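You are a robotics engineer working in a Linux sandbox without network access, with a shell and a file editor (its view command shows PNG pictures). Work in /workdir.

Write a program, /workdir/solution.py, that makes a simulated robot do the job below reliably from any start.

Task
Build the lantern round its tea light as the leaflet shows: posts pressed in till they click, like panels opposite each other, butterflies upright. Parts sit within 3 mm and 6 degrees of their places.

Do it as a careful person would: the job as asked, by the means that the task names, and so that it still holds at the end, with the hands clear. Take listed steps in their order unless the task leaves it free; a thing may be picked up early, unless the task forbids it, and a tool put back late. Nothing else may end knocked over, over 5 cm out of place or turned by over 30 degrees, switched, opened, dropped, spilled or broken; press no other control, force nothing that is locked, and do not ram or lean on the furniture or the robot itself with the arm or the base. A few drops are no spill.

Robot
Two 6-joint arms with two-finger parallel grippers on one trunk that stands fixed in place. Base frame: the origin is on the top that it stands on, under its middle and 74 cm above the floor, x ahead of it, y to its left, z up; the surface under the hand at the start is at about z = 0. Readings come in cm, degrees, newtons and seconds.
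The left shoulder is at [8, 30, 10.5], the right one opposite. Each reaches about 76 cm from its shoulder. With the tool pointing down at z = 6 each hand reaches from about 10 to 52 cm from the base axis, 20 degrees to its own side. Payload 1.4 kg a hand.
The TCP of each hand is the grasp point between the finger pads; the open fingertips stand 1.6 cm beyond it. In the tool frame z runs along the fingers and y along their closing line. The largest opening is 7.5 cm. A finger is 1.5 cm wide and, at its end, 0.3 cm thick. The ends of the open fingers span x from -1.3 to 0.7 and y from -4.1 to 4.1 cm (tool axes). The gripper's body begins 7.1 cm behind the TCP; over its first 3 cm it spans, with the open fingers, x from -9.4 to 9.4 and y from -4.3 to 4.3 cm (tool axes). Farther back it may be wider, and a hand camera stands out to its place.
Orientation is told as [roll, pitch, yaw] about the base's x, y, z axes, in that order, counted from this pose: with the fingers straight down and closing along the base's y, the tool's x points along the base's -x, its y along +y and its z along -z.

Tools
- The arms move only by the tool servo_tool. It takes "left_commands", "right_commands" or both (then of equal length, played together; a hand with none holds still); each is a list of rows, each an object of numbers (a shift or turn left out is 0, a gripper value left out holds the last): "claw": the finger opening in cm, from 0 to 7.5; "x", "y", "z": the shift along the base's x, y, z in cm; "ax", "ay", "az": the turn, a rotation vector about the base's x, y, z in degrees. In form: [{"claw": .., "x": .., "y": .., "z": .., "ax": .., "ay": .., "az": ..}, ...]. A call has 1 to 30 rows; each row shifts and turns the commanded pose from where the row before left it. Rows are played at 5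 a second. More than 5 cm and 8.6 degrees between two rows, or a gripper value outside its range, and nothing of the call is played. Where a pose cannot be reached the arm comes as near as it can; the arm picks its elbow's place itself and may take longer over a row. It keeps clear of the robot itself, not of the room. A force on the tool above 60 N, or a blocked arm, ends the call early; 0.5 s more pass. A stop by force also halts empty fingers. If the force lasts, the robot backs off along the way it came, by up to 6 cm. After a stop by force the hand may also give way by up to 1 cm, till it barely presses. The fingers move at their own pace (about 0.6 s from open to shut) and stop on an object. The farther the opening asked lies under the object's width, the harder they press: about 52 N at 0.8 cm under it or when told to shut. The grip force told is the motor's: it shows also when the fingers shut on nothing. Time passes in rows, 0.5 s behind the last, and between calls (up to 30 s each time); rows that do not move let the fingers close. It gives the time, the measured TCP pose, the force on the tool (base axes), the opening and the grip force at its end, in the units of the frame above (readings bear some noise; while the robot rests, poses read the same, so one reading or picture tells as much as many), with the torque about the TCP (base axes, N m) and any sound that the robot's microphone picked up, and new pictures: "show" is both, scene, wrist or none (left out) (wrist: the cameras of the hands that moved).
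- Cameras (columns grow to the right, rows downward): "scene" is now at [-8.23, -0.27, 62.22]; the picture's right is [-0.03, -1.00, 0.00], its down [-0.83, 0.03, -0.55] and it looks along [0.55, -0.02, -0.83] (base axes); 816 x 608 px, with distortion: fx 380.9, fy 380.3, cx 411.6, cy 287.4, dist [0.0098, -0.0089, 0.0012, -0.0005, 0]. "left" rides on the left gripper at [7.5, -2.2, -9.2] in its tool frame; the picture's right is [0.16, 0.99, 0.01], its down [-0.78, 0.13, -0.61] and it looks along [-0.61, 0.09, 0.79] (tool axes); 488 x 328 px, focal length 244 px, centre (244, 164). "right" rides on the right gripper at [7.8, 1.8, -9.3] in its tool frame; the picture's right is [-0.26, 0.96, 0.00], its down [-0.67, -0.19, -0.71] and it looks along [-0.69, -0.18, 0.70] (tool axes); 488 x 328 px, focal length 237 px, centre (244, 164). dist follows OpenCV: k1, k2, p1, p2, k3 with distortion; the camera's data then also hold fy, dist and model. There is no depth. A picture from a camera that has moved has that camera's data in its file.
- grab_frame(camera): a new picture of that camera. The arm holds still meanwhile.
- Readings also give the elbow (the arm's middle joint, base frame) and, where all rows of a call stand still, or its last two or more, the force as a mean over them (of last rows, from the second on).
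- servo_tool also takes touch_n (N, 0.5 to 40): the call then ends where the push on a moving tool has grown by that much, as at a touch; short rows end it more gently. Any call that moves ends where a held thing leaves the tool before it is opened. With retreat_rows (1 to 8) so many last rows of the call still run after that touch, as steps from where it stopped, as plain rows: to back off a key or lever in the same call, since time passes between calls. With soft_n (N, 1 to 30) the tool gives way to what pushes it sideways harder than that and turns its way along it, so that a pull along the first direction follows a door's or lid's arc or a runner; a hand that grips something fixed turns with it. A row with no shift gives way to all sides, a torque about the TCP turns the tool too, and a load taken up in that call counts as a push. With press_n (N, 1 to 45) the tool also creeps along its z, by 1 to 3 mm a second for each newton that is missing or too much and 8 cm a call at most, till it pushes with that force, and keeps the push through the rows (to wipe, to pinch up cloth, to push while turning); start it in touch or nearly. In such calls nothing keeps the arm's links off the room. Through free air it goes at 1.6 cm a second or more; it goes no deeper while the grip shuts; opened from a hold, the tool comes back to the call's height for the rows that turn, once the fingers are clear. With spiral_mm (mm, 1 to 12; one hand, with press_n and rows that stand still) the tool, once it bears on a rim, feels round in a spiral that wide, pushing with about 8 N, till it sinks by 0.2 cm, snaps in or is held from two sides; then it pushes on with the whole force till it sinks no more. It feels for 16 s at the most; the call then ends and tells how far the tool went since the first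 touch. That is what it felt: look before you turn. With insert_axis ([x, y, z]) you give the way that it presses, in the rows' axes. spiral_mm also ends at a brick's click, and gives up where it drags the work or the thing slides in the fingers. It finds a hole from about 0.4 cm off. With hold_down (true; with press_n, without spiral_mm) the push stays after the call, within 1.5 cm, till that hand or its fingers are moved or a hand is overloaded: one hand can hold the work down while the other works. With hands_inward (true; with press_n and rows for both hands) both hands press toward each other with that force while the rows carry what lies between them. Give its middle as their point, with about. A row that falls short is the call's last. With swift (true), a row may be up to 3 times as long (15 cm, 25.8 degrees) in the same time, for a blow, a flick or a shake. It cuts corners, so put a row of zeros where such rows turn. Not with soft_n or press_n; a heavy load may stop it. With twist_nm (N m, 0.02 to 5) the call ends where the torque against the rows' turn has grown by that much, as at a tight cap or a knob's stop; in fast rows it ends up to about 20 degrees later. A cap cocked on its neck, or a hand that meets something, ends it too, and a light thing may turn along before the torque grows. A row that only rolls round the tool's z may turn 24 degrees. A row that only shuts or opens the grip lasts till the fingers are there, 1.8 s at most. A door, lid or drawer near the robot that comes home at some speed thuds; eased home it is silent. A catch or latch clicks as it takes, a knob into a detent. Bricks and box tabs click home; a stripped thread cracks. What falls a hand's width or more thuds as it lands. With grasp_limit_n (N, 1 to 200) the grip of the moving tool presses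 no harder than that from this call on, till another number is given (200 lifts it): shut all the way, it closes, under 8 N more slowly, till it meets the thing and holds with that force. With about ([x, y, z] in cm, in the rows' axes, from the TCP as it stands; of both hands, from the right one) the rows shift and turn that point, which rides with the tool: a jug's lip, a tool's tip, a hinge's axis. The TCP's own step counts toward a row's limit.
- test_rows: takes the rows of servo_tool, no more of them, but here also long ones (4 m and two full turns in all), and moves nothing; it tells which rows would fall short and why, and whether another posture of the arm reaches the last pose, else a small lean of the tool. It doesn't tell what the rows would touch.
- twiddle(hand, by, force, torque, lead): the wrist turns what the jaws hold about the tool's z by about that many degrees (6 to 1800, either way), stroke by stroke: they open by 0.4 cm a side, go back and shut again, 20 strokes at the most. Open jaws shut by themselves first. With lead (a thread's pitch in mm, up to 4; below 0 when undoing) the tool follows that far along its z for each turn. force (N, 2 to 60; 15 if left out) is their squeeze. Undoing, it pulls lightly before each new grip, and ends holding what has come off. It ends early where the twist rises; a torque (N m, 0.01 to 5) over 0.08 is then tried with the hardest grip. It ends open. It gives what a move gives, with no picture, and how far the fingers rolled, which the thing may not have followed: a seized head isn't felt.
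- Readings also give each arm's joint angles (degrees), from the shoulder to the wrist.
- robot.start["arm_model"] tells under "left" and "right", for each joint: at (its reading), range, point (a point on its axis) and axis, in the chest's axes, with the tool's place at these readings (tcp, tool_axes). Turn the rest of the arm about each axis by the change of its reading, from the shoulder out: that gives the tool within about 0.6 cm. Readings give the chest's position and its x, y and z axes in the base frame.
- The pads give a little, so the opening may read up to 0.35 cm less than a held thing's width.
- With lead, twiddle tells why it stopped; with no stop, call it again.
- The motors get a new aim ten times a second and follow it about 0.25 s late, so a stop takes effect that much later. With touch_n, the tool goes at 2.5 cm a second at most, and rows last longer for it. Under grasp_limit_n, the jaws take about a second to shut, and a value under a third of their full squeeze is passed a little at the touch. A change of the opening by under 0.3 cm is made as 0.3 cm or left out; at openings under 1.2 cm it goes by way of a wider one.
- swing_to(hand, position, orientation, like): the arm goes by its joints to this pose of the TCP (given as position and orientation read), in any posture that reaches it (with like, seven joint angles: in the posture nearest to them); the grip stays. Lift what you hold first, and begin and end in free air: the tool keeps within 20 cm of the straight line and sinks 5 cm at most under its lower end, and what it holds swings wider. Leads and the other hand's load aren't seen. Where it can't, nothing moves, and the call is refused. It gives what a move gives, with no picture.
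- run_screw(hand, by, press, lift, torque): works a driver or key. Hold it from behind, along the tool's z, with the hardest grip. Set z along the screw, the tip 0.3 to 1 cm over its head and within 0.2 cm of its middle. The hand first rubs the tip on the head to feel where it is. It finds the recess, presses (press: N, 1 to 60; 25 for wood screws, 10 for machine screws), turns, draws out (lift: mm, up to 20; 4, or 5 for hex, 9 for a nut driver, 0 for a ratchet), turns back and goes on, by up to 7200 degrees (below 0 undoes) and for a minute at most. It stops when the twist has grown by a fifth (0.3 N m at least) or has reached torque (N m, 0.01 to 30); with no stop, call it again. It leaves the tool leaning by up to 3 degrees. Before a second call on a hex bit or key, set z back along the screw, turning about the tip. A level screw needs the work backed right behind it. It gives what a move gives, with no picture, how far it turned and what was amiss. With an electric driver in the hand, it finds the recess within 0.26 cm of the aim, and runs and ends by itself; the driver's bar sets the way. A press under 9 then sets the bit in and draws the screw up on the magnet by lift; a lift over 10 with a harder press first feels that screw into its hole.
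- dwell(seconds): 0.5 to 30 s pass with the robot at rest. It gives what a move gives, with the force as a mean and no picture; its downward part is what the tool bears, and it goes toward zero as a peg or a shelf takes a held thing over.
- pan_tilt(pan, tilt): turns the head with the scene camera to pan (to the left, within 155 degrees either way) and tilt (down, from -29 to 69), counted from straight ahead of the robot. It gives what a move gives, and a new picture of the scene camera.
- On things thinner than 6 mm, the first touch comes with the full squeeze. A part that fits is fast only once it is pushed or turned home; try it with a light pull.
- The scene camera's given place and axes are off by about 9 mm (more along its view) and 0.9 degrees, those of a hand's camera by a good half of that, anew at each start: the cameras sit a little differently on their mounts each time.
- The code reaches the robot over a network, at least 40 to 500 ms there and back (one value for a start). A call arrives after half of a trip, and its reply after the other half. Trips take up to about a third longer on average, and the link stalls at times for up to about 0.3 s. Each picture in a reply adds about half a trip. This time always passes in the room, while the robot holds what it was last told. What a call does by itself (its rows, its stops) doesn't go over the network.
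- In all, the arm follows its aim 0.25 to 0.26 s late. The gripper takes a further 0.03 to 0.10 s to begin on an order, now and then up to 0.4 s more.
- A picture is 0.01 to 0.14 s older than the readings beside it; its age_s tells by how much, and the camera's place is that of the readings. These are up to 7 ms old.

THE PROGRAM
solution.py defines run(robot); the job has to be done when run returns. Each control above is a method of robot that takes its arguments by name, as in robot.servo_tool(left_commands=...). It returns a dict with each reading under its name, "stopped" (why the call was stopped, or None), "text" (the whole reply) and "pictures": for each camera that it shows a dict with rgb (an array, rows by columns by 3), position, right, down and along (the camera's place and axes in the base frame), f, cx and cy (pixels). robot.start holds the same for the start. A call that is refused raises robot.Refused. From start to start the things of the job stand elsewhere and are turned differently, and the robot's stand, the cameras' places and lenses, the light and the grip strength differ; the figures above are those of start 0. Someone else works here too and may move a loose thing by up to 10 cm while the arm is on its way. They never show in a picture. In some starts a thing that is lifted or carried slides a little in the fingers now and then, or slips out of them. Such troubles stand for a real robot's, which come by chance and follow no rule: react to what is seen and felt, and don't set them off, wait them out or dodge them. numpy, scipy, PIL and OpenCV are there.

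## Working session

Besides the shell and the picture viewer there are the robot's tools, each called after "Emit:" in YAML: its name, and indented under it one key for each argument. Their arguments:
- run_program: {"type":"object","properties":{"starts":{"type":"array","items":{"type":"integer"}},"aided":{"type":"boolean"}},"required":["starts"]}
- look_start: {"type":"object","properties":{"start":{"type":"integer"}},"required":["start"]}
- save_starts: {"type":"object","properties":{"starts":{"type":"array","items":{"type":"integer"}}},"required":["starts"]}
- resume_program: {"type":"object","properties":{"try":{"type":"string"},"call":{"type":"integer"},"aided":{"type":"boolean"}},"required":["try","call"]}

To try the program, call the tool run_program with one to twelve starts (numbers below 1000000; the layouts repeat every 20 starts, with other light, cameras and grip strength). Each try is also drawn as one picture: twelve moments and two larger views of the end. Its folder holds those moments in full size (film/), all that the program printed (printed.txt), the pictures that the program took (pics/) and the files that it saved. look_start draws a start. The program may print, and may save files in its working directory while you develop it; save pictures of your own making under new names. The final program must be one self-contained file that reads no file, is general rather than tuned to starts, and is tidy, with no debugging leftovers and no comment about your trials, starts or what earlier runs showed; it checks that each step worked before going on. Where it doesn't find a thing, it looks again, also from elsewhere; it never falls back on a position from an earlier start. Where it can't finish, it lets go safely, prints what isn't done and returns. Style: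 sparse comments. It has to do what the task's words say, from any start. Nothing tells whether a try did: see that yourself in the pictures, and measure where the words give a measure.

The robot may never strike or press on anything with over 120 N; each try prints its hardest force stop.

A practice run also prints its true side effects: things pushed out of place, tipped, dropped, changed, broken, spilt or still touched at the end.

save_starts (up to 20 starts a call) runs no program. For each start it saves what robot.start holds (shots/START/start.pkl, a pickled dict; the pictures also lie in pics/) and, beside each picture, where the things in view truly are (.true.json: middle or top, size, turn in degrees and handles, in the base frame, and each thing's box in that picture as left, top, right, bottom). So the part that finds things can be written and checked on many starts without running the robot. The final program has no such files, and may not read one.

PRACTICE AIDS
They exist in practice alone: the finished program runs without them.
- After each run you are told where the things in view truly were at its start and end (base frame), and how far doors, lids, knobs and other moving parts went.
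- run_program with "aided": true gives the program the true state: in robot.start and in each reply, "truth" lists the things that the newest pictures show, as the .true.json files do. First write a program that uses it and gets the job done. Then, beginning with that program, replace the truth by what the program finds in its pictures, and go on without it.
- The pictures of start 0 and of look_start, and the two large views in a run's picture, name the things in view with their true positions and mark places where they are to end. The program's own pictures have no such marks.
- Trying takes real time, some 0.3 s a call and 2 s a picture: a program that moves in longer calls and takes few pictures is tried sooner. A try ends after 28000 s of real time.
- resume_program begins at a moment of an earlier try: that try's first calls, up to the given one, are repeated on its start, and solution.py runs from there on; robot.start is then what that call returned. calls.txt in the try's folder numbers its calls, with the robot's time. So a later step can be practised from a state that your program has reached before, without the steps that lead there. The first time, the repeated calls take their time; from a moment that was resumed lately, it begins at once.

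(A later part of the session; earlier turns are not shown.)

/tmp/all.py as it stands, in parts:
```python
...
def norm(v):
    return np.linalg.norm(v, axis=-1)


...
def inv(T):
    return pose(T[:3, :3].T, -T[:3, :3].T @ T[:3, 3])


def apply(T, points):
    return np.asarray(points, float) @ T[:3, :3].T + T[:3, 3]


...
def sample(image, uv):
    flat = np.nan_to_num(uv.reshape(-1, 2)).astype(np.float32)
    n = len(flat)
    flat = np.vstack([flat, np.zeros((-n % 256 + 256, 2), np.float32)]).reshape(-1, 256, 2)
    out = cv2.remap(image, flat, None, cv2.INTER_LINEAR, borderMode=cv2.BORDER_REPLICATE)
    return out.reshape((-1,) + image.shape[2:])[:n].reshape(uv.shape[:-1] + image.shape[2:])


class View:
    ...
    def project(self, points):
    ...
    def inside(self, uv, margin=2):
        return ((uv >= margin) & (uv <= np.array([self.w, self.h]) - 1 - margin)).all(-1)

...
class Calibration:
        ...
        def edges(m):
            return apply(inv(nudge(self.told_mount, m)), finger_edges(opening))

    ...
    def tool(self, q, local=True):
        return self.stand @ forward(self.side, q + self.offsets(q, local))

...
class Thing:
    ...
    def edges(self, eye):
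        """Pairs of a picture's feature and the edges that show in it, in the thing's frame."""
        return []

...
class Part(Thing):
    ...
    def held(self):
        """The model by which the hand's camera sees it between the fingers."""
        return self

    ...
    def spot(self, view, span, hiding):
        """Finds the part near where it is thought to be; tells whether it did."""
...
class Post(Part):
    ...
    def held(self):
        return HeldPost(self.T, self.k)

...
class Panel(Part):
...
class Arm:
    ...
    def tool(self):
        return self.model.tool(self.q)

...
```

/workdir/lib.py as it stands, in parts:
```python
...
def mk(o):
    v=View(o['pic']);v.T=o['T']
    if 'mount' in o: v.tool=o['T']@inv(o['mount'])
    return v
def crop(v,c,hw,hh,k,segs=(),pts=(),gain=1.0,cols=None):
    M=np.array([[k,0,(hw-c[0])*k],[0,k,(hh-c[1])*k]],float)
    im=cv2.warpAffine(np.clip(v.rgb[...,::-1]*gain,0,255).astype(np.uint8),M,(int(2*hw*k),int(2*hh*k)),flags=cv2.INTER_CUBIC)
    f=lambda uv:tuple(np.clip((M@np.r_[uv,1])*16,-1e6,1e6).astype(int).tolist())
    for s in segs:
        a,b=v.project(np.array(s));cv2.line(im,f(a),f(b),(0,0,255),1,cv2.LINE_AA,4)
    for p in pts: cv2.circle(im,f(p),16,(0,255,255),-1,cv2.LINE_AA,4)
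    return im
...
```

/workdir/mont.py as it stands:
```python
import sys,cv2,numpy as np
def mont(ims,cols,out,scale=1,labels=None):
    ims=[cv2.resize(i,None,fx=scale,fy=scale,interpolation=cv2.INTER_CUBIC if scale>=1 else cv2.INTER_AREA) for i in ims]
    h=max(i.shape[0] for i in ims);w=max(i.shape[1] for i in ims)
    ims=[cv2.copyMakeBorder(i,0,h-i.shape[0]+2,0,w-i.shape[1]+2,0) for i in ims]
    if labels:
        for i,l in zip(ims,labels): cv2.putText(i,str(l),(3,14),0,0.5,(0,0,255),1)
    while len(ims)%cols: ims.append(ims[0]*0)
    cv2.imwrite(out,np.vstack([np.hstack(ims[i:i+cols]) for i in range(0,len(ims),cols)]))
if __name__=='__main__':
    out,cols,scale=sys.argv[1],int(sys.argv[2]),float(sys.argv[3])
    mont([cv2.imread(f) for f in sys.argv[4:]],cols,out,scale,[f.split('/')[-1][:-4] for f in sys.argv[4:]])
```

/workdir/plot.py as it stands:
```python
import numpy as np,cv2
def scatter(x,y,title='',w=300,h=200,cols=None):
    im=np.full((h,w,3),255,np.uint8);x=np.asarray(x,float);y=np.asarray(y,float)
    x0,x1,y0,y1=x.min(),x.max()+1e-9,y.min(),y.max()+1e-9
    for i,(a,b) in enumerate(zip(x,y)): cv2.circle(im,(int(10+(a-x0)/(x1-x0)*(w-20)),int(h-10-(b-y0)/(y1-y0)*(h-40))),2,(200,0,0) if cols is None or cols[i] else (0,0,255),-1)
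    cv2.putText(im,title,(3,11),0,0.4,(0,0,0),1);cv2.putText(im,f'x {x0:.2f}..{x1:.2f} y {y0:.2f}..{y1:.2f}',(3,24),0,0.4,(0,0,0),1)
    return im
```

```bash
cd /workdir && cat > t32.py <<'E'
from lib import *
# collects held views of all parts with the pick hold and the true offset in the part's frame
D=[]
for r in sorted(glob.glob('runs/01[7-9]_*')):
    L=pickle.load(open(r+'/log.pkl','rb'));b=None;held={};name=None
    for l in open(r+'/out.txt'):
        if l.startswith('view'): v=int(l.split()[1])
        if l.startswith('PLAN'): name=l.split()[1];first=None
        if l.startswith(('gauge','slide')):
            while 'q' not in L[v]: v-=1
            first=first or v;held[v]=(name,first)
    for i,o in enumerate(L):
        if not o.get('truth'): continue
        b=([t for t in o['truth'] if t['name'].endswith('base')]+[b])[0]
        if i not in held: continue
        name,first=held[i];hold=L[first]['hold'];v=mk(o);lan=[t for t in L[i+1]['things'] if t[0]=='Lantern'][0];k=lan[3];T=v.tool@hold
        h={'post':4.8,'teal':4.125,'purple':4.125,'roof':2.68,'tea':0.75}[name]*k;key={'tea':'light','roof':'lantern roof'}.get(name,name)
        ps=[(apply(inv(T),np.array(t['centre'])-np.r_[b['centre'][:2],b['foot_top_z'][0]]+lan[2][:3,3])+Z*h,t) for t in o['truth'] if key in t['name']]
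        if not ps: continue
        off,t=min(ps,key=lambda p:norm(p[0]))
        D.append(dict(name=f'{r[6:8]}s{r[14:]}',i=i,kind=name,first=first,o={k:o[k] for k in ('pic','T','mount','hand','open','things')},hold=hold,k=k,off=off,dtilt=t['tilt']-np.degrees(np.arccos(min(1,T[2,2])))))
pickle.dump(D,open('held.pkl','wb'));print(len(D))
from itertools import groupby
for key,g in groupby(D,lambda d:(d['name'],d['kind'],d['first'])):
    g=list(g);print(*key,len(g),g[0]['off'],g[-1]['off'],'dtilt',''.join(str(min(9,int(round(abs(d['dtilt']))))) for d in g)[:70])
E
python3 t32.py
```

```text
614
17s0 tea 13 5 [-0.13  0.02  0.12] [-0.11  0.03  0.11] dtilt 22222
17s0 post 26 8 [-0.06 -0.06  0.01] [ 0.04 -0.08 -0.1 ] dtilt 00000010
17s0 post 38 6 [ 0.05 -0.01 -0.03] [ 0.07 -0.02  0.03] dtilt 110000
17s0 post 48 4 [-0.06  0.01  0.04] [-0.03 -0.01  0.05] dtilt 0000
17s0 post 56 5 [-0.06  0.03 -0.92] [-0.13 -0.07 -1.  ] dtilt 01000
17s0 teal 65 10 [-0.19 -0.02 -0.04] [-0.2   0.07 -0.05] dtilt 0000000000
17s0 teal 79 6 [ 0.08  0.06 -0.  ] [ 0.12  0.01 -0.04] dtilt 000010
17s0 purple 89 5 [-0.06 -0.02  0.04] [-0.08  0.03 -0.02] dtilt 00010
17s0 purple 98 4 [-0.02 -0.02 -0.53] [-0.06  0.03 -0.5 ] dtilt 1011
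17s0 roof 107 4 [-0.02 -0.05 -0.03] [-0.02 -0.06 -0.01] dtilt 0000
17s1 tea 13 4 [ 0.04 -0.22  0.05] [ 0.02 -0.04  0.09] dtilt 0100
17s1 post 21 6 [-0.18 -0.24  0.04] [ 0.01 -0.16  0.11] dtilt 110000
17s1 post 32 4 [ 0.06 -0.25  0.14] [0.21 0.24 0.08] dtilt 1110
17s1 post 41 4 [-0.07 -0.18  0.08] [-0.16 -0.19  0.04] dtilt 1010
17s1 post 50 20 [-0.01 -0.35  0.03] [-0.12  0.24 -0.1 ] dtilt 01111111112102211221
17s1 teal 84 7 [-0.04 -0.11 -0.02] [-0.04  0.02  0.01] dtilt 0000000
17s1 teal 95 5 [ 0.02 -0.1   0.12] [ 0.2  -0.01  0.12] dtilt 00000
17s1 purple 104 11 [-0.13 -0.17  0.08] [-0.4   0.09  0.1 ] dtilt 00000010010
17s1 purple 119 8 [-0.07 -0.07 -0.2 ] [ 0.17  0.01 -0.24] dtilt 10011010
17s1 roof 133 1 [ 0.75 -0.34  0.14] [ 0.75 -0.34  0.14] dtilt 1
17s1 roof 138 4 [ 0.71 -0.35  0.08] [-0.08  0.06  0.08] dtilt 0000
17s13 tea 12 5 [-0.09 -0.04  0.2 ] [-0.1  -0.05  0.21] dtilt 00004
17s16 tea 12 4 [-0.06 -0.07  0.12] [-0.08  0.03  0.12] dtilt 0000
17s16 post 20 4 [ 0.   -0.07 -0.02] [ 0.12  0.05 -0.05] dtilt 0000
17s16 post 28 4 [-0.04 -0.08 -0.05] [ 0.06 -0.03  0.02] dtilt 0000
17s16 post 40 6 [ 0.08 -0.06  0.12] [ 0.01 -0.01  0.12] dtilt 000000
17s16 post 50 5 [ 0.1  -0.01 -0.  ] [ 0.08 -0.1  -0.04] dtilt 00000
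17s16 teal 59 6 [ 0.02 -0.09 -0.07] [-0.01 -0.06 -0.09] dtilt 100010
17s16 teal 70 5 [-0.05 -0.08 -0.04] [-0.02  0.07 -0.04] dtilt 00000
17s16 purple 79 8 [ 0.19 -0.05 -0.04] [ 0.14 -0.05 -0.07] dtilt 00000100
17s16 purple 91 5 [-0.01 -0.01  0.01] [-0.01  0.05  0.01] dtilt 00000
17s16 roof 101 4 [ 0.08 -0.12  0.  ] [-0.05 -0.02  0.05] dtilt 0000
17s2 tea 12 5 [ 0.04 -0.04  0.11] [ 0.03 -0.07  0.11] dtilt 00000
17s2 post 25 4 [0.06 0.02 0.1 ] [0.07 0.04 0.1 ] dtilt 1010
17s2 post 33 4 [ 0.26  0.05 -0.11] [ 0.21 -0.02 -0.29] dtilt 0100
17s2 post 41 5 [0.27 0.02 0.13] [0.22 0.03 0.1 ] dtilt 10110
17s2 post 50 5 [ 0.09 -0.04  0.1 ] [ 0.04 -0.02  0.  ] dtilt 10100
17s2 teal 59 5 [ 0.02  0.06 -0.06] [ 0.08 -0.02  0.  ] dtilt 00110
17s2 teal 68 5 [-0.31 -0.01  0.08] [-0.23  0.01  0.05] dtilt 00000
17s2 purple 77 134 [0.06 0.02 0.1 ] [ 0.13  0.1  -0.98] dtilt 0000101000100001000000100101101100101100001000101000111110101011011111
17s2 purple 220 4 [ 0.02 -0.02  0.04] [ 0.05 -0.1  -0.44] dtilt 0111
17s2 roof 229 4 [-0.1 -0.1 -0. ] [-0.01 -0.1   0.05] dtilt 0001
17s4 tea 12 5 [0.05 0.16 0.16] [-0.07 -0.01  0.25] dtilt 01000
17s4 post 25 5 [0.04 0.23 0.07] [ 0.15 -0.13  0.01] dtilt 00011
17s4 post 34 7 [0.04 0.17 0.15] [0.12 0.05 0.15] dtilt 0000000
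17s4 post 45 6 [-0.02  0.12  0.07] [-0.12 -0.09  0.14] dtilt 010000
17s4 post 55 7 [-0.05  0.21  0.13] [-0.06  0.11  0.07] dtilt 0000000
17s4 teal 66 10 [-0.13  0.17  0.11] [-0.28 -0.01  0.11] dtilt 0010100010
17s4 teal 80 8 [-0.2   0.13  0.1 ] [-0.12  0.08  0.04] dtilt 00001000
17s4 purple 92 8 [-0.05  0.09 -0.01] [-0.16 -0.06  0.04] dtilt 00001000
17s4 purple 104 6 [-0.02  0.13  0.04] [0.09 0.   0.01] dtilt 000000
17s4 roof 115 5 [-0.55  0.11 -0.05] [-0.01  0.05  0.09] dtilt 00000
17s5 tea 12 9 [ 0.04 -0.12  0.01] [ 0.04 -0.03  0.09] dtilt 000031111
17s5 post 25 8 [-0.06 -0.11  0.05] [-0.08 -0.08  0.17] dtilt 10010000
17s5 post 38 8 [-0.03 -0.11 -0.03] [0.02 0.04 0.  ] dtilt 00000010
17s5 post 51 6 [ 0.   -0.2   0.07] [ 0.07 -0.08  0.1 ] dtilt 000000
17s5 post 61 11 [-0.04 -0.03  0.14] [-0.06  0.14  0.08] dtilt 11010010000
17s5 teal 77 11 [-0.09 -0.01  0.15] [-0.18  0.02  0.17] dtilt 00000000000
17s5 teal 92 8 [-0.01  0.02  0.03] [-0.06  0.02  0.11] dtilt 00001100
17s5 purple 104 12 [0.03 0.   0.05] [ 0.05 -0.01  0.07] dtilt 000000000010
17s5 purple 120 4 [-0.14 -0.01  0.03] [-0.11  0.11  0.03] dtilt 0000
17s5 roof 129 5 [ 0.23 -0.07 -0.  ] [ 0.03  0.03 -0.01] dtilt 00101
17s8 tea 15 4 [ 0.12 -0.17  0.07] [-0.01 -0.02  0.12] dtilt 0000
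17s8 post 23 7 [ 0.02 -0.15  0.13] [0.16 0.03 0.12] dtilt 1000000
17s8 post 34 6 [ 0.11 -0.04  0.1 ] [ 0.06 -0.06  0.07] dtilt 100000
17s8 post 45 9 [ 0.11 -0.16  0.1 ] [0.22 0.1  0.11] dtilt 001010010
17s8 post 59 24 [ 0.13 -0.18 -1.4 ] [-0.03  0.09 -1.72] dtilt 000001110101100001111001
17s8 teal 92 6 [ 0.05 -0.12 -0.32] [-0.13  0.02 -0.35] dtilt 111222
17s8 teal 102 5 [ 0.08 -0.09 -0.05] [ 0.08 -0.07  0.02] dtilt 00000
17s8 purple 111 33 [-0.1  -0.09  0.07] [-0.   -0.08 -0.03] dtilt 000000000000000001101101100111100
17s8 purple 148 4 [-0.04 -0.07  0.04] [-0.12  0.03 -0.08] dtilt 1000
17s8 roof 157 5 [ 0.19 -0.24  0.04] [-0.17  0.01  0.03] dtilt 00100
```

```bash
cd /workdir && cat > seg.sh <<'E'
#!/bin/bash
# seg.sh run from to [exclude-pattern]
awk "/^view $2 /{p=1} /^view $3 /{p=0} p" runs/$1/out.txt | grep -v "^play${4:+\\|$4}" | sed -E 's/ +/ /g; s/\[ /[/g' | cut -c1-130 | awk '/^view/{printf "\n%s%s%s ",$2,substr($3,1,1),($4=="True"?"":"?");next} {printf "%s; ",$0}'; echo
E
chmod +x seg.sh; ./seg.sh 017_start1 47 71; ./seg.sh 017_start1 128 146; ./seg.sh 017_start4 113 121
```

```text
47r spot post 0.7 0.83 24 [0.01 -0.01 0. 0. -0. -0.28]; PLAN post 1.33 right [-0.37 0. -2.58] 15.0; 
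48r flanks 0.94 67; spot post 0.48 0.48 24 [0.11 -0.32 0. 0. -0. 0.14]; 
49r at [-0.02 0.03 -0.04 -0.02 0.11 -0.1 ]; 
50r track True 0.97 151 [-0.01 0.01 0. 0. ]; slide 0.06; gauge 0.79 22 [0.02 0.01 0.01 0.28 -0.57 -0. ]; 
51r track True 0.71 221 [0.01 -0.02 -0. 0.03]; slide -0.02; 
52r track True 0.81 214 [0. -0.02 -0. -0.09]; slide -0.02; HOVER True [-0.15 0.71 2.71 1.15 5.3 -2. ]; 
53r track True 0.83 205 [0.01 0.02 0. 0.01]; slide -0.02; DIP post 0 [-0.64 0.8 1.58 6.34 31.78 -2.23] [-0.9 -2. 1.2]; 
54r track True 0.81 221 [0. -0.01 -0. 0.01]; slide -0.04; 
55r track True 0.83 220 [-0.01 -0.01 -0. 0.03]; slide -0.02; 
56r track True 0.82 222 [0.01 0. 0. -0.02]; slide -0.04; HOVER True [-0.51 -0.52 4.15 0.76 6.99 -0.37]; 
57r track True 0.83 211 [0.01 0.02 0. 0.05]; slide -0.04; DIP post 1 [-1.44 -0.38 1.63 5.49 30.38 -0.74] [-1.1 -1. 0.3]; 
58r track True 0.81 219 [-0.01 -0.02 -0. -0.05]; slide -0.04; 
59r track True 0.82 218 [-0. 0. 0. 0.01]; slide -0.02; HOVER True [0.3 0.25 4.16 2.38 4.58 0.22]; 
60r track True 0.83 208 [0.01 0.01 0. 0.03]; slide -0.02; DIP post 2 [-0.51 0.39 1.5 7.86 28.68 -0.44] [-0.6 -1.3 1.4]; 
61r track True 0.97 155 [-0.01 0.02 0. 0.05]; slide -0.02; gauge 0.86 24 [-0.04 -0. -0.01 -0.24 0.79 -0.04]; 
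62r track True 0.75 203 [0.01 -0.04 -0. -0.15]; slide -0.02; 
63r track True 0.81 218 [0.01 0.01 0. 0.07]; slide -0.02; HOVER True [-1.81 0.01 4.43 3.87 4.68 -0.67]; 
64r track True 0.82 214 [-0. 0.01 0. -0.02]; slide -0.02; DIP post 3 [-2.8 0.2 1.62 9.78 33.75 -0.76] [-0.3 -1.1 0.7]; 
65r track True 0.83 217 [-0.01 -0.02 -0. -0.08]; slide -0.02; 
66r track True 0.84 222 [0.01 0.02 -0. 0.09]; slide -0.02; HOVER True [-0.4 0.88 4.3 2.12 4.36 -8.69]; 
67r track True 0.82 216 [-0.01 -0. 0. -0.04]; slide -0.04; DIP post 4 [-1.29 1.08 1.45 6.05 25.24 -8.46] [-0.6 -0.1 2.5]; 
68r track True 0.83 219 [0. 0. -0. 0.03]; slide -0.02; HOVER True [0.72 -0.28 3.99 -0.42 4.21 0.48]; 
69r track True 0.82 235 [0. 0. -0. -0.03]; slide -0.02; DIP post 5 [-0.2 0.15 -5.91 3.8 21.88 0.72] [-0.9 -0.9 -1.6]; push 6 [0.6 0.11 4.91] [17.88 -5.87 7.75] []; push 12 [0.75 0.23 11.36] [17.88 -5.91 7.7 ] []; push 18 [0.28 0.27 16.98] [17.87 -5.95 7.64] []; push 24 [-0.11 -0.13 22.56] [17.86 -6.05 7.45] []; push 30 [0.18 -0.04 25.83] [17.8 -6.17 7.19] []; push 36 [-1.02 -1.63 30.29] [17.76 -6.19 7.08] ['heard: snap']; 
70r track True 0.75 180 [-0.06 0.06 -0. -0.25]; SEATED post None 0.7 35 [-0.07 -0.03 -0.01 0. 0. 0.31]; DONE post 474.9; 

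128s candidates roof []; 
129s candidates roof [(0.46, 31.0, -29.0)]; 
130r spot roof 0.57 0.95 328 [1.01 -0.9 -0.01 9.1 4.58 4.17]; PLAN roof 0.85 right [-0.37 0. -0.3 ] 10.0; 
131r spot roof 0.58 0.96 358 [0.03 0.01 -0.03 -0.1 0.08 -0.07]; 
132r at [-0.03 0.01 0.02 0.11 0.55 0.05]; 
133r track True 0.76 116 [0.09 -0.07 0. -0.05]; gauge 0.95 339 [0.02 0.02 -0.01 -0.37 -0.39 0. ]; STOP t: 1057.7; left_position: [24.74, 43.39, 17.32]; left_orientation: [-2.0, -9.1, 34.5]; left_force: [0.4, -0.2, -1.0]; left_moment: [0.0, 0.01, -0.01]; left_opening: 1.61; left_gripper_force: 0.1; left_joint angles: [-36.8, -6.8, 0.0, 99.1, 78.7, 87.7, -2.3]; left_elbow: [5.1, 29.31, 36.7]; right_position: [25.58, -22.02, 16.95]; right_orientation: [4.2, -5.9, 63.7]; right_force: [0.9, -0.2, 0.4]; right_moment: [0.02, 0.0, -0.02]; right_opening: 0.0; right_gripper_force: 37.8; right_joint angles: [24.2, -6.7, 0.0, 100.0, 84.8, 83.0, -39.6]; right_elbow: [5.01, -30.4, 36.71]; right joints allow a turn about the tool's z of: [170.0, -80.0]; chest position: [-0.01, -0.0, 10.48]; chest axes: [[1.0, 0.0, 0.0], [0.0, 1.0, 0.0], [0.0, 0.0, 1.0]]; head pan, tilt: [1.4, 59.3]; stopped in row 5 (right hand): the held thing left the tool; the commanded pose is now the measured one; TROUBLE the right arm was stopped on its way; 
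134s candidates roof [(0.68, 26.0, -26.0)]; 
135r spot roof 0.66 0.96 340 [0.37 -0.33 0. 0.1 -0.28 1.9 ]; PLAN roof 0.71 right [-0.37 0. -0.3 ] 10.0; 
136r spot roof 0.61 0.95 347 [0. 0.01 0.02 -0.05 0.18 -0.21]; 
137r at [0.01 0.04 -0.02 -0.02 -0.27 -0.24]; 
138r track True 0.77 119 [-0.01 0.02 0. -0.05]; gauge 0.94 333 [-0. 0.02 -0. -0.21 -0.07 -0.01]; 
139r track True 0.25 1 [0.75 0.42 0. -2.09]; 
140s track True 0.82 51 [0.02 0.05 0. 0.12]; gauge 0.92 327 [0.01 0. -0.01 -0.01 0.16 -0.02]; 
141r track True 0.25 1 [0.04 -0.01 0. 0.06]; 
142s track True 0.89 42 [0.02 0.05 0. 0.04]; gauge 0.95 337 [-0.01 -0. 0. 0.03 -0.09 -0.01]; HOVER True [0.16 -0.07 2.74 2.03 0.27 0.24]; 
143r track True 0.4 2 [0.02 -0.01 0. 0.03]; 
144s track True 0.89 41 [0.02 0.04 0. -0.03]; gauge 0.93 330 [-0.01 -0. 0. 0.04 -0.2 0.03]; DIP roof 0 [0.04 -0.1 -5.27 9.86 17.09 0.47] [-1.4 -1.8 -0.9]; lower -0.35 0.02 [1.8 2.5 3.5]; 
145r track True 0.0 0 [0. 0. 0. 0.]; SEATED roof None 0.95 347 [0.07 -0.05 -0. -0.16 -0.23 0.14]; DONE roof 1106.1; cpu 62.59; 

113r spot roof 0.57 0.94 369 [-0.01 -0.01 -0.01 0.3 -0.37 0.09]; 
114r at [0.05 -0.05 0.01 -0.23 -0.13 0.13]; 
115r track True 0.89 182 [0.01 -0.17 0. 0.07]; gauge 0.93 343 [-0. 0.01 0.03 -0.1 -0.13 0.27]; 
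116r track True 0.86 25 [0.09 0.05 0. -0.46]; gauge 0.95 347 [-0. 0. -0.01 -0.01 -0.05 -0.05]; 
117r track True 0.88 22 [-0.02 0.02 0. 0.26]; gauge 0.94 346 [0. -0. -0. 0.08 0.03 -0.02]; 
118r track True 0.86 25 [0.01 -0.01 -0. -0.11]; gauge 0.95 349 [0. -0. -0. -0.01 -0. -0.01]; HOVER True [-0.44 0.16 3.02 -1.86 5.29 1.21]; 
119r track True 0.91 32 [-0.01 0.01 -0. 0.16]; gauge 0.96 352 [-0. -0. -0. 0.12 -0.36 -0.02]; DIP roof 0 [-0.1 0.09 -5.82 -12.04 11.52 -0.57] [-1.4 -2.4 -0.9]; lower -0.35 0.07 [2.4 2.7 4.5]; 
120r track True 0.81 13 [-0.02 0.01 -0. 0.17]; SEATED roof None 0.93 370 [0.01 0.08 -0.01 -0.1 -0.07 -0.04]; DONE roof 953.0; cpu 46.46; 
```

```bash
cd /workdir && cat > s2.py <<'E'
import sys,glob,re,numpy as np
np.set_printoptions(linewidth=200,suppress=True,precision=1)
kind=sys.argv[2];G=[];M=[]
for d in sorted(glob.glob(f'runs/{sys.argv[1]}_*')):
    o=''
    for l in open(d+'/out.txt'):
        f=lambda:[float(x) for x in l[l.index('[')+1:l.index(']')].split()]
        if l.startswith('PLAN'): arm='L' if 'left' in l else 'R';n=0
        if l.startswith('HOVER'): h=f()
        if l.startswith('DIP') and kind in l:
            g=f();ok=g[2]<(-2.5 if kind=='post' else -5);(G if ok else M).append(h[:3]+g[:3]+[arm=='L']);n+=1
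            if n<7: o+=(f' {arm}' if n==1 else '')+f" {h[0]:.1f},{h[1]:.1f}>{g[0]:.1f},{g[1]:.1f},{g[2]:.1f}"+(' OK |' if ok else '')
    if len(sys.argv)>3: print(d[14:],o)
G=np.array(G);M=np.array(M)
for a in (0,1): print('RL'[a],'in',(G[:,6]==a).sum(),G[G[:,6]==a].mean(0),G[G[:,6]==a].std(0),'miss',(M[:,6]==a).sum(),M[M[:,6]==a].mean(0),M[M[:,6]==a].std(0))
E
python3 s2.py 017 post v; python3 s2.py 017 panel v
```

```text
0  L -0.7,-0.3>-0.4,-0.1,0.7 0.0,0.2>0.7,-0.2,-4.8 OK | L -0.4,-0.0>-0.8,-0.5,-0.1 0.7,0.6>0.3,-0.1,-6.1 OK | L -0.4,-0.5>0.5,-0.2,-9.3 OK | L -0.6,-0.6>-0.1,1.0,-7.7 OK |
1  R 0.2,0.4>-0.8,1.2,-0.2 1.3,-0.3>0.6,0.4,-6.8 OK | R 0.4,-0.1>-0.3,0.2,-6.5 OK | R 0.1,0.5>-0.8,0.0,-6.3 OK | R -0.1,0.7>-0.6,0.8,1.6 -0.5,-0.5>-1.4,-0.4,1.6 0.3,0.2>-0.5,0.4,1.5 -1.8,0.0>-2.8,0.2,1.6 -0.4,0.9>-1.3,1.1,1.4 0.7,-0.3>-0.2,0.1,-5.9 OK |
13 
16  R -0.3,0.5>0.1,0.2,-7.9 OK | R -0.0,-0.1>0.4,-0.1,-7.6 OK | L -0.4,0.1>-1.1,0.2,-1.1 1.5,0.3>0.9,0.3,-4.7 OK | L -0.2,-0.2>0.2,0.1,-4.0 OK |
2  L -0.5,0.5>-1.0,0.4,-6.1 OK | L -0.4,0.2>-1.0,0.2,-4.7 OK | L -0.7,0.1>-1.2,0.1,-6.0 OK | L -0.5,0.1>-0.7,0.1,-5.3 OK |
4  L -0.4,-0.2>0.3,-0.3,-8.2 OK | L -0.3,0.1>-1.1,-0.4,-0.7 0.9,0.6>0.7,-0.0,-5.5 OK | L 0.1,-0.3>-0.6,-0.6,-0.4 0.7,0.1>0.6,0.1,-4.5 OK | L -0.4,-0.5>-1.3,-0.8,-0.2 0.8,0.3>0.4,0.1,-4.8 OK |
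5  R -0.2,0.1>-1.6,1.3,-0.8 1.5,-0.7>1.0,0.3,-6.6 OK | R 0.2,0.0>-0.9,0.6,0.1 0.4,-0.2>-0.6,0.4,0.1 1.1,-0.6>1.0,0.2,-6.0 OK | R -0.4,-0.3>-0.8,-2.1,-0.1 0.4,1.4>0.7,-0.8,-5.9 OK | R -0.4,0.0>-1.9,0.3,-0.8 1.6,-0.4>1.1,-0.1,-7.8 OK |
8  R 0.0,0.0>-0.9,-0.9,-0.6 0.9,0.7>0.6,-0.7,-6.9 OK | R -0.0,-0.1>-0.5,0.1,-5.9 OK | R -0.6,0.5>-1.6,1.1,-0.5 0.6,-0.8>-0.3,-0.3,-0.5 1.5,-0.8>1.0,-0.1,-6.8 OK | R -0.1,0.2>0.0,0.2,2.7 -0.2,0.2>-1.1,0.4,2.8 -0.5,-0.4>-1.3,-0.1,2.8 -2.0,-0.1>-3.6,0.5,1.5 0.3,0.7>0.1,0.3,-5.2 OK |
R in 14 [ 0.7  0.   2.8  0.3  0.  -6.6  0. ] [0.6 0.6 0.7 0.6 0.3 0.8 0. ] miss 18 [-0.3  0.1  3.6 -1.2  0.3  0.8  0. ] [0.7 0.4 1.1 0.9 0.8 1.3 0. ]
L in 14 [ 0.1  0.1  2.2  0.   0.1 -5.8  1. ] [0.7 0.4 0.6 0.7 0.3 1.5 0. ] miss 6 [-0.3 -0.1  2.4 -0.9 -0.4 -0.3  1. ] [0.2 0.2 0.4 0.3 0.3 0.5 0. ]
0  L -0.4,0.4>-0.7,0.3,-2.3 0.4,0.2>1.3,0.1,-10.0 OK | L -0.9,-0.1>-0.5,-0.2,-11.1 OK | L -0.5,-0.4>-0.6,-0.0,-10.1 OK | L -0.6,-0.2>0.0,-0.2,-9.8 OK |
1  L -0.9,0.0>-0.4,0.2,-0.6 -0.1,0.3>1.6,0.2,-8.6 OK | R -0.4,0.0>0.4,0.3,-9.3 OK | L -0.1,0.1>3.2,-0.3,-7.4 OK | 0.0,1.1>1.8,0.0,-5.8 OK | R -0.1,-0.2>2.8,-0.1,-7.9 OK | -0.5,0.1>1.4,0.1,-9.2 OK |
13 
16  R -0.4,0.4>0.7,0.9,-15.1 OK | R -0.7,0.0>-0.0,0.1,-10.9 OK | L -1.4,0.0>0.0,-0.1,-7.3 OK | L -0.5,-0.3>-0.1,-0.3,-9.3 OK |
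2  L -0.0,-0.2>-0.0,-0.4,-6.5 OK | L 0.3,-0.1>2.9,-0.1,-7.2 OK | L -0.4,-0.8>0.3,-0.8,-1.9 0.8,-0.2>2.6,-0.2,-12.1 OK | -0.2,0.1>-1.0,-0.2,-1.1 -0.8,0.3>-1.5,-0.3,-3.1 0.7,-0.7>2.0,-0.5,-9.5 OK | -1.2,-0.3>-2.0,-0.5,-1.5 R -0.7,0.1>-0.1,0.5,-7.5 OK |
4  L -0.5,0.4>-0.2,0.5,-0.8 -0.5,-0.0>-0.1,0.0,-0.8 0.2,0.5>1.8,0.2,-6.1 OK | L -0.4,0.3>-0.5,0.3,-1.6 0.5,0.2>3.0,0.0,-6.4 OK | L 0.9,0.0>-0.4,-0.2,-6.1 OK | L -0.3,-0.2>-0.5,-0.4,-7.0 OK |
5  R -0.5,-0.7>-0.4,-0.3,-1.2 -0.5,0.4>-0.1,0.5,-1.1 0.5,0.3>2.4,-0.2,-8.9 OK | R -0.4,-0.5>1.3,0.3,-7.2 OK | R -0.5,0.3>4.3,0.4,-10.2 OK | 0.1,-0.6>1.7,0.6,-8.9 OK | R -0.1,0.1>-0.4,-0.6,-10.4 OK |
8  L -0.2,-0.3>0.6,-0.1,-7.5 OK | L -0.1,-0.0>-0.6,-0.1,-7.8 OK | R -0.3,-0.7>-1.2,-0.0,-2.5 -0.3,0.1>-1.2,0.7,-2.3 -0.5,1.0>-1.3,0.7,-2.5 -0.1,-1.5>-1.2,-0.4,-2.7 -0.9,0.2>-1.8,0.9,-2.4 0.6,0.6>-0.9,0.6,-2.4 R -0.0,-0.5>-0.3,-0.6,-12.1 OK |
R in 13 [-0.2 -0.1  3.   1.2  0.2 -9.7  0. ] [0.4 0.3 0.4 1.3 0.4 2.  0. ] miss 10 [-0.4 -0.1  3.  -1.1  0.3 -2.2  0. ] [0.4 0.9 0.4 0.5 0.6 0.5 0. ]
L in 24 [ 0.2 -0.2  2.5  1.1 -0.2 -8.4  1. ] [0.7 0.5 0.8 1.3 0.2 1.9 0. ] miss 24 [-0.3 -0.2  2.7 -0.5 -0.3 -2.2  1. ] [0.6 0.8 0.5 0.6 0.7 1.  0. ]
```

```bash
cd /workdir && cat > v4.py <<'E'
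from lib import *
D=pickle.load(open('held.pkl','rb'));ims=[]
for a in sys.argv[1:]:
    n,i=a.split(':');d=[d for d in D if d['name']==n and d['i']==int(i)][0];v=mk(d['o']);k=d['k'];T=v.tool@d['hold'];m=Panel(T,k,d['kind'])
    segs=[s[:2] for f,e in m.edges(apply(inv(T),v.eye)/k) for s in apply(T,e*k)]
    pts=np.vstack([v.project(np.linspace(*s,14)) for s in segs]);c=(pts.min(0)+pts.max(0))/2
    im=crop(v,c,37,120,4,pts=pts,gain=1.3);cv2.putText(im,a,(5,25),0,0.9,(0,0,255),2);ims.append(im)
cv2.imwrite('v/a.png',np.hstack(ims))
E
python3 v4.py 17s2:77 17s2:79 17s8:111 17s8:113 17s1:104 17s4:66; ./seg.sh 017_start8 108 122 ^track
```

```text
108l spot purple panel 0.5 0.95 72 [0.51 -0.33 -0. 1.07 4.29 -0.33]; PLAN purple panel 5.97 right [-0.42 0. -4.03] 22.0; 
109r spot purple panel 0.27 0.95 98 [-0.01 -0.03 -0. -0.04 0.12 -0.03]; 
110r at [-0.05 -0.05 -0.09 -0.2 0.32 -0.03]; 
111r gauge 0.89 83 [-0.05 -0. 0.01 0.03 -0.65 0.12]; 
112r gauge 0.93 86 [-0.02 0. 0.04 0.02 -0.26 0.01]; 
113r gauge 0.93 85 [-0.04 0.02 0.06 -0.21 -1.09 -0.03]; 
114r gauge 0.93 85 [0.01 -0.01 -0. 0.01 0.08 -0.03]; HOVER True [-0.35 -0.73 2.86 -0.9 -1.84 -0.39]; 
115r gauge 0.88 74 [0.05 -0.01 -0.04 0.08 0.77 0.02]; DIP purple panel 0 [-1.19 -0. -2.5 -38.33 31.49 1.67] [1.1 -1.2 2.2]; 
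116r gauge 0.89 81 [-0.05 0.01 0.05 -0.12 -0.81 -0.04]; 
117r gauge 0.87 79 [0.01 0. -0. 0.02 0.08 0.11]; HOVER True [-0.26 0.13 2.04 -0.14 -2.32 0.48]; 
118r gauge 0.88 75 [0.04 -0.01 -0.04 0.03 0.64 -0.18]; DIP purple panel 1 [-1.25 0.71 -2.31 -30.2 24.44 -0.46] [1. -1.7 2.4]; 
119r gauge 0.89 81 [-0.03 0. 0.05 -0.01 -0.56 0.1 ]; 
120r gauge 0.87 80 [0.02 0. -0.02 -0.01 0.14 0.14]; HOVER True [-0.48 1.02 2.98 -3.14 4.88 1.66]; 
121r gauge 0.92 76 [0.03 -0. -0.02 0.02 0.61 -0.18]; DIP purple panel 2 [-1.32 0.68 -2.49 -37.79 33.83 -1.11] [1. -1.9 2.4]; 
```

View /workdir/v/a.png

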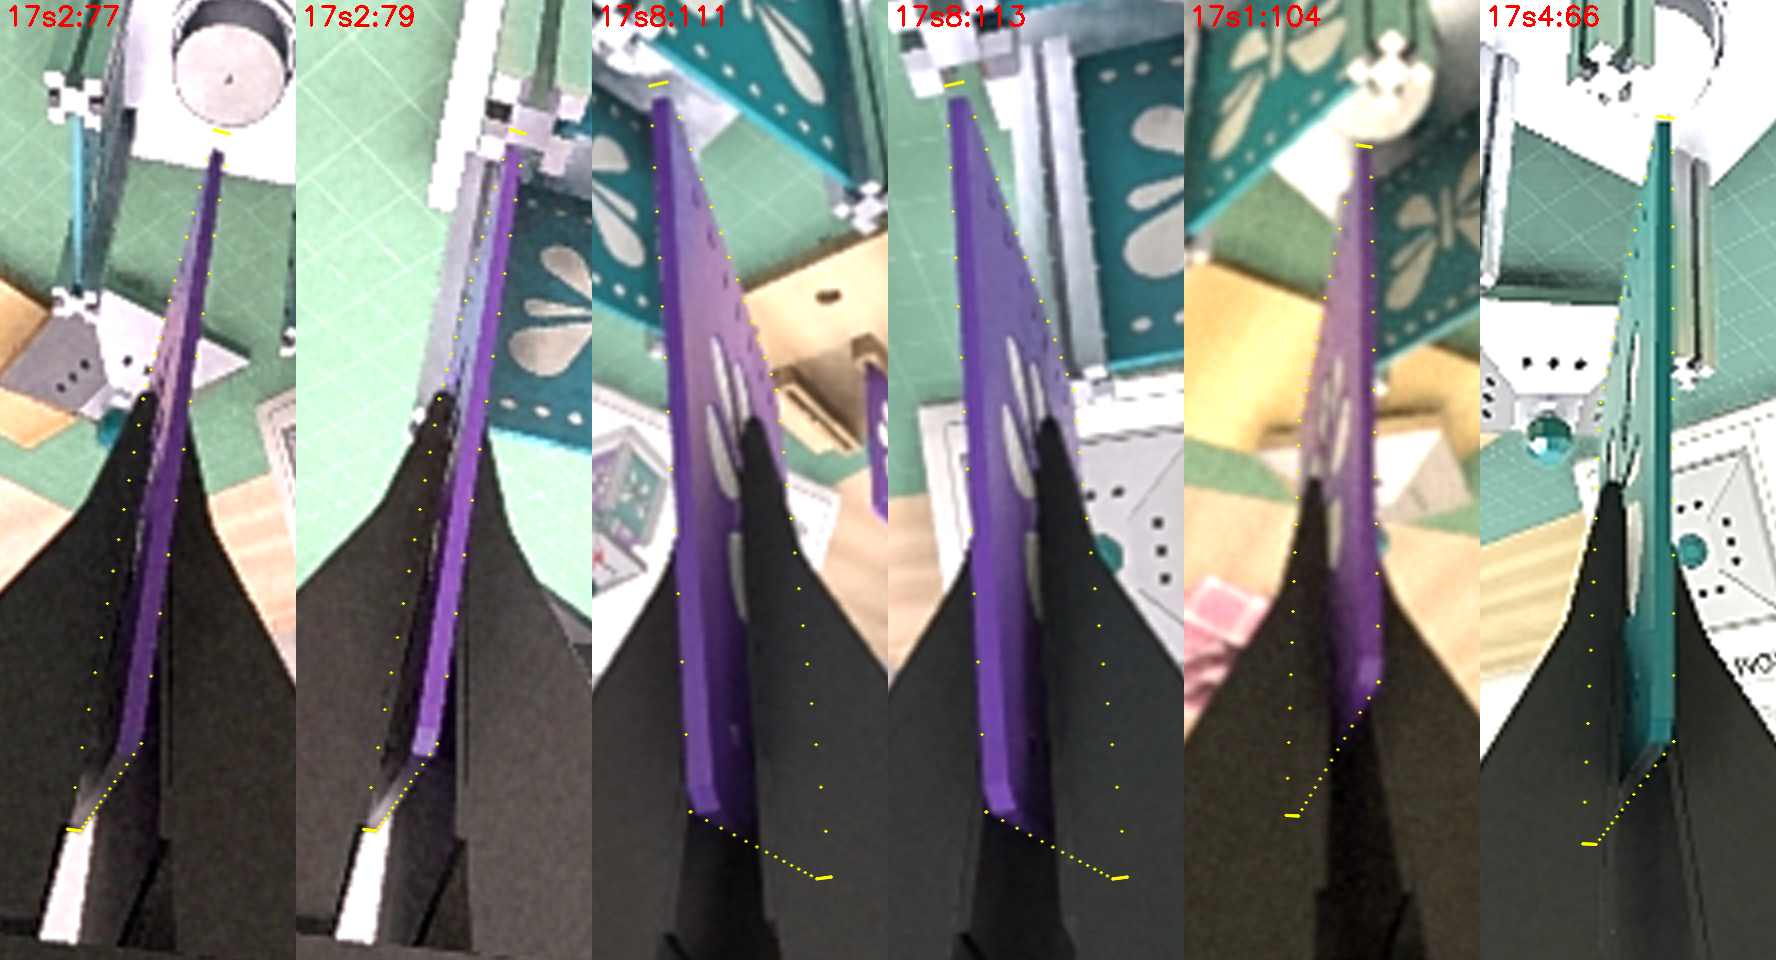

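```bash
cd /workdir && ls runs/017_start2/film | head -20; python3 - <<'E'
import cv2,glob,numpy as np
f=sorted(glob.glob('runs/017_start2/film/*'));print(cv2.imread(f[6]).shape)
E
```

```text
00_0s.png
01_45s.png
02_124s.png
03_198s.png
04_398s.png
05_610s.png
06_834s.png
07_1138s.png
08_1556s.png
09_1817s.png
10_1982s.png
11_2015s.png
(400, 640, 3)
```

View /workdir/runs/017_start2/film.png

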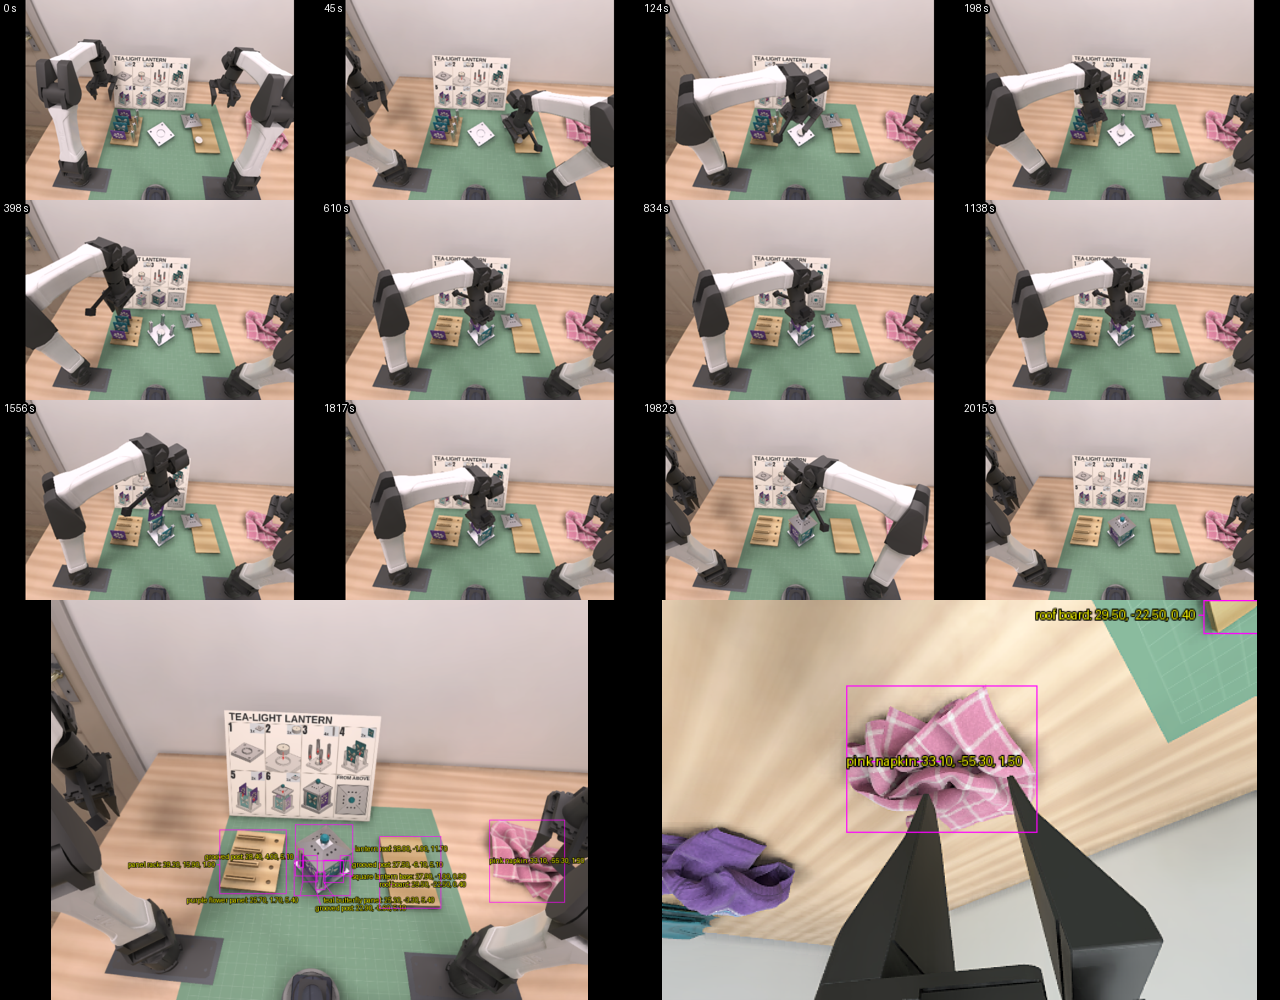

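```bash
cd /workdir && cat > t33.py <<'E'
from lib import *
C=[]
for r in sorted(glob.glob('runs/017_*')):
    L=pickle.load(open(r+'/log.pkl','rb'));c=[]
    for i,o in enumerate(L):
        if 'q' not in o: continue
        v=None
        ps=[t for t in o['things'] if t[0]=='Panel' and t[4]=='rack']
        if not ps: continue
        t=min(ps,key=lambda t:abs(apply(inv(t[2]),o['T'][:3,3])[1]))
        e=apply(inv(t[2]),o['T'][:3,3])+Z*4;sc=abs(e[1])/norm(e)**2
        if sc<0.02: continue
        v=mk(o);uv=v.project(apply(t[2],[[x,0,z] for x in (-3.3,3.3) for z in (0,-8)]))
        if v.inside(uv).all(): c.append((sc,r[5:]+':%d'%i,v,t))
    C+=sorted(c,key=lambda c:-c[0])[:1]
ims=[]
for sc,n,v,t in sorted(C,key=lambda c:-c[0])[:8]:
    m=Panel(t[2],t[3],t[1].split()[0]);m.spot(v,1.3,[])
    z,x=np.mgrid[1:-9.3:-0.021,-4.5:4.5:0.021];im=np.clip(sample(v.rgb,v.project(apply(m.T,np.dstack([x,0*x,z])*t[3])))[...,::-1]*1.2,0,255).astype(np.uint8).copy()
    cv2.rectangle(im,(int(1.2/.021),int(1/.021)),(int(7.8/.021),int(9.25/.021)),(0,0,255));ims.append(im)
cv2.imwrite('v/a.png',np.vstack([np.hstack(ims[:4]),np.hstack(ims[4:8])]))
E
python3 t33.py
```

```text
Traceback (most recent call last):
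  File "/workdir/t33.py", line 21, in <module>
    cv2.imwrite('v/a.png',np.vstack([np.hstack(ims[:4]),np.hstack(ims[4:8])]))
                          ~~~~~~~~~^^^^^^^^^^^^^^^^^^^^^^^^^^^^^^^^^^^^^^^^^^
ValueError: all the input array dimensions except for the concatenation axis must match exactly, but along dimension 1, the array at index 0 has size 1716 and the array at index 1 has size 429
```

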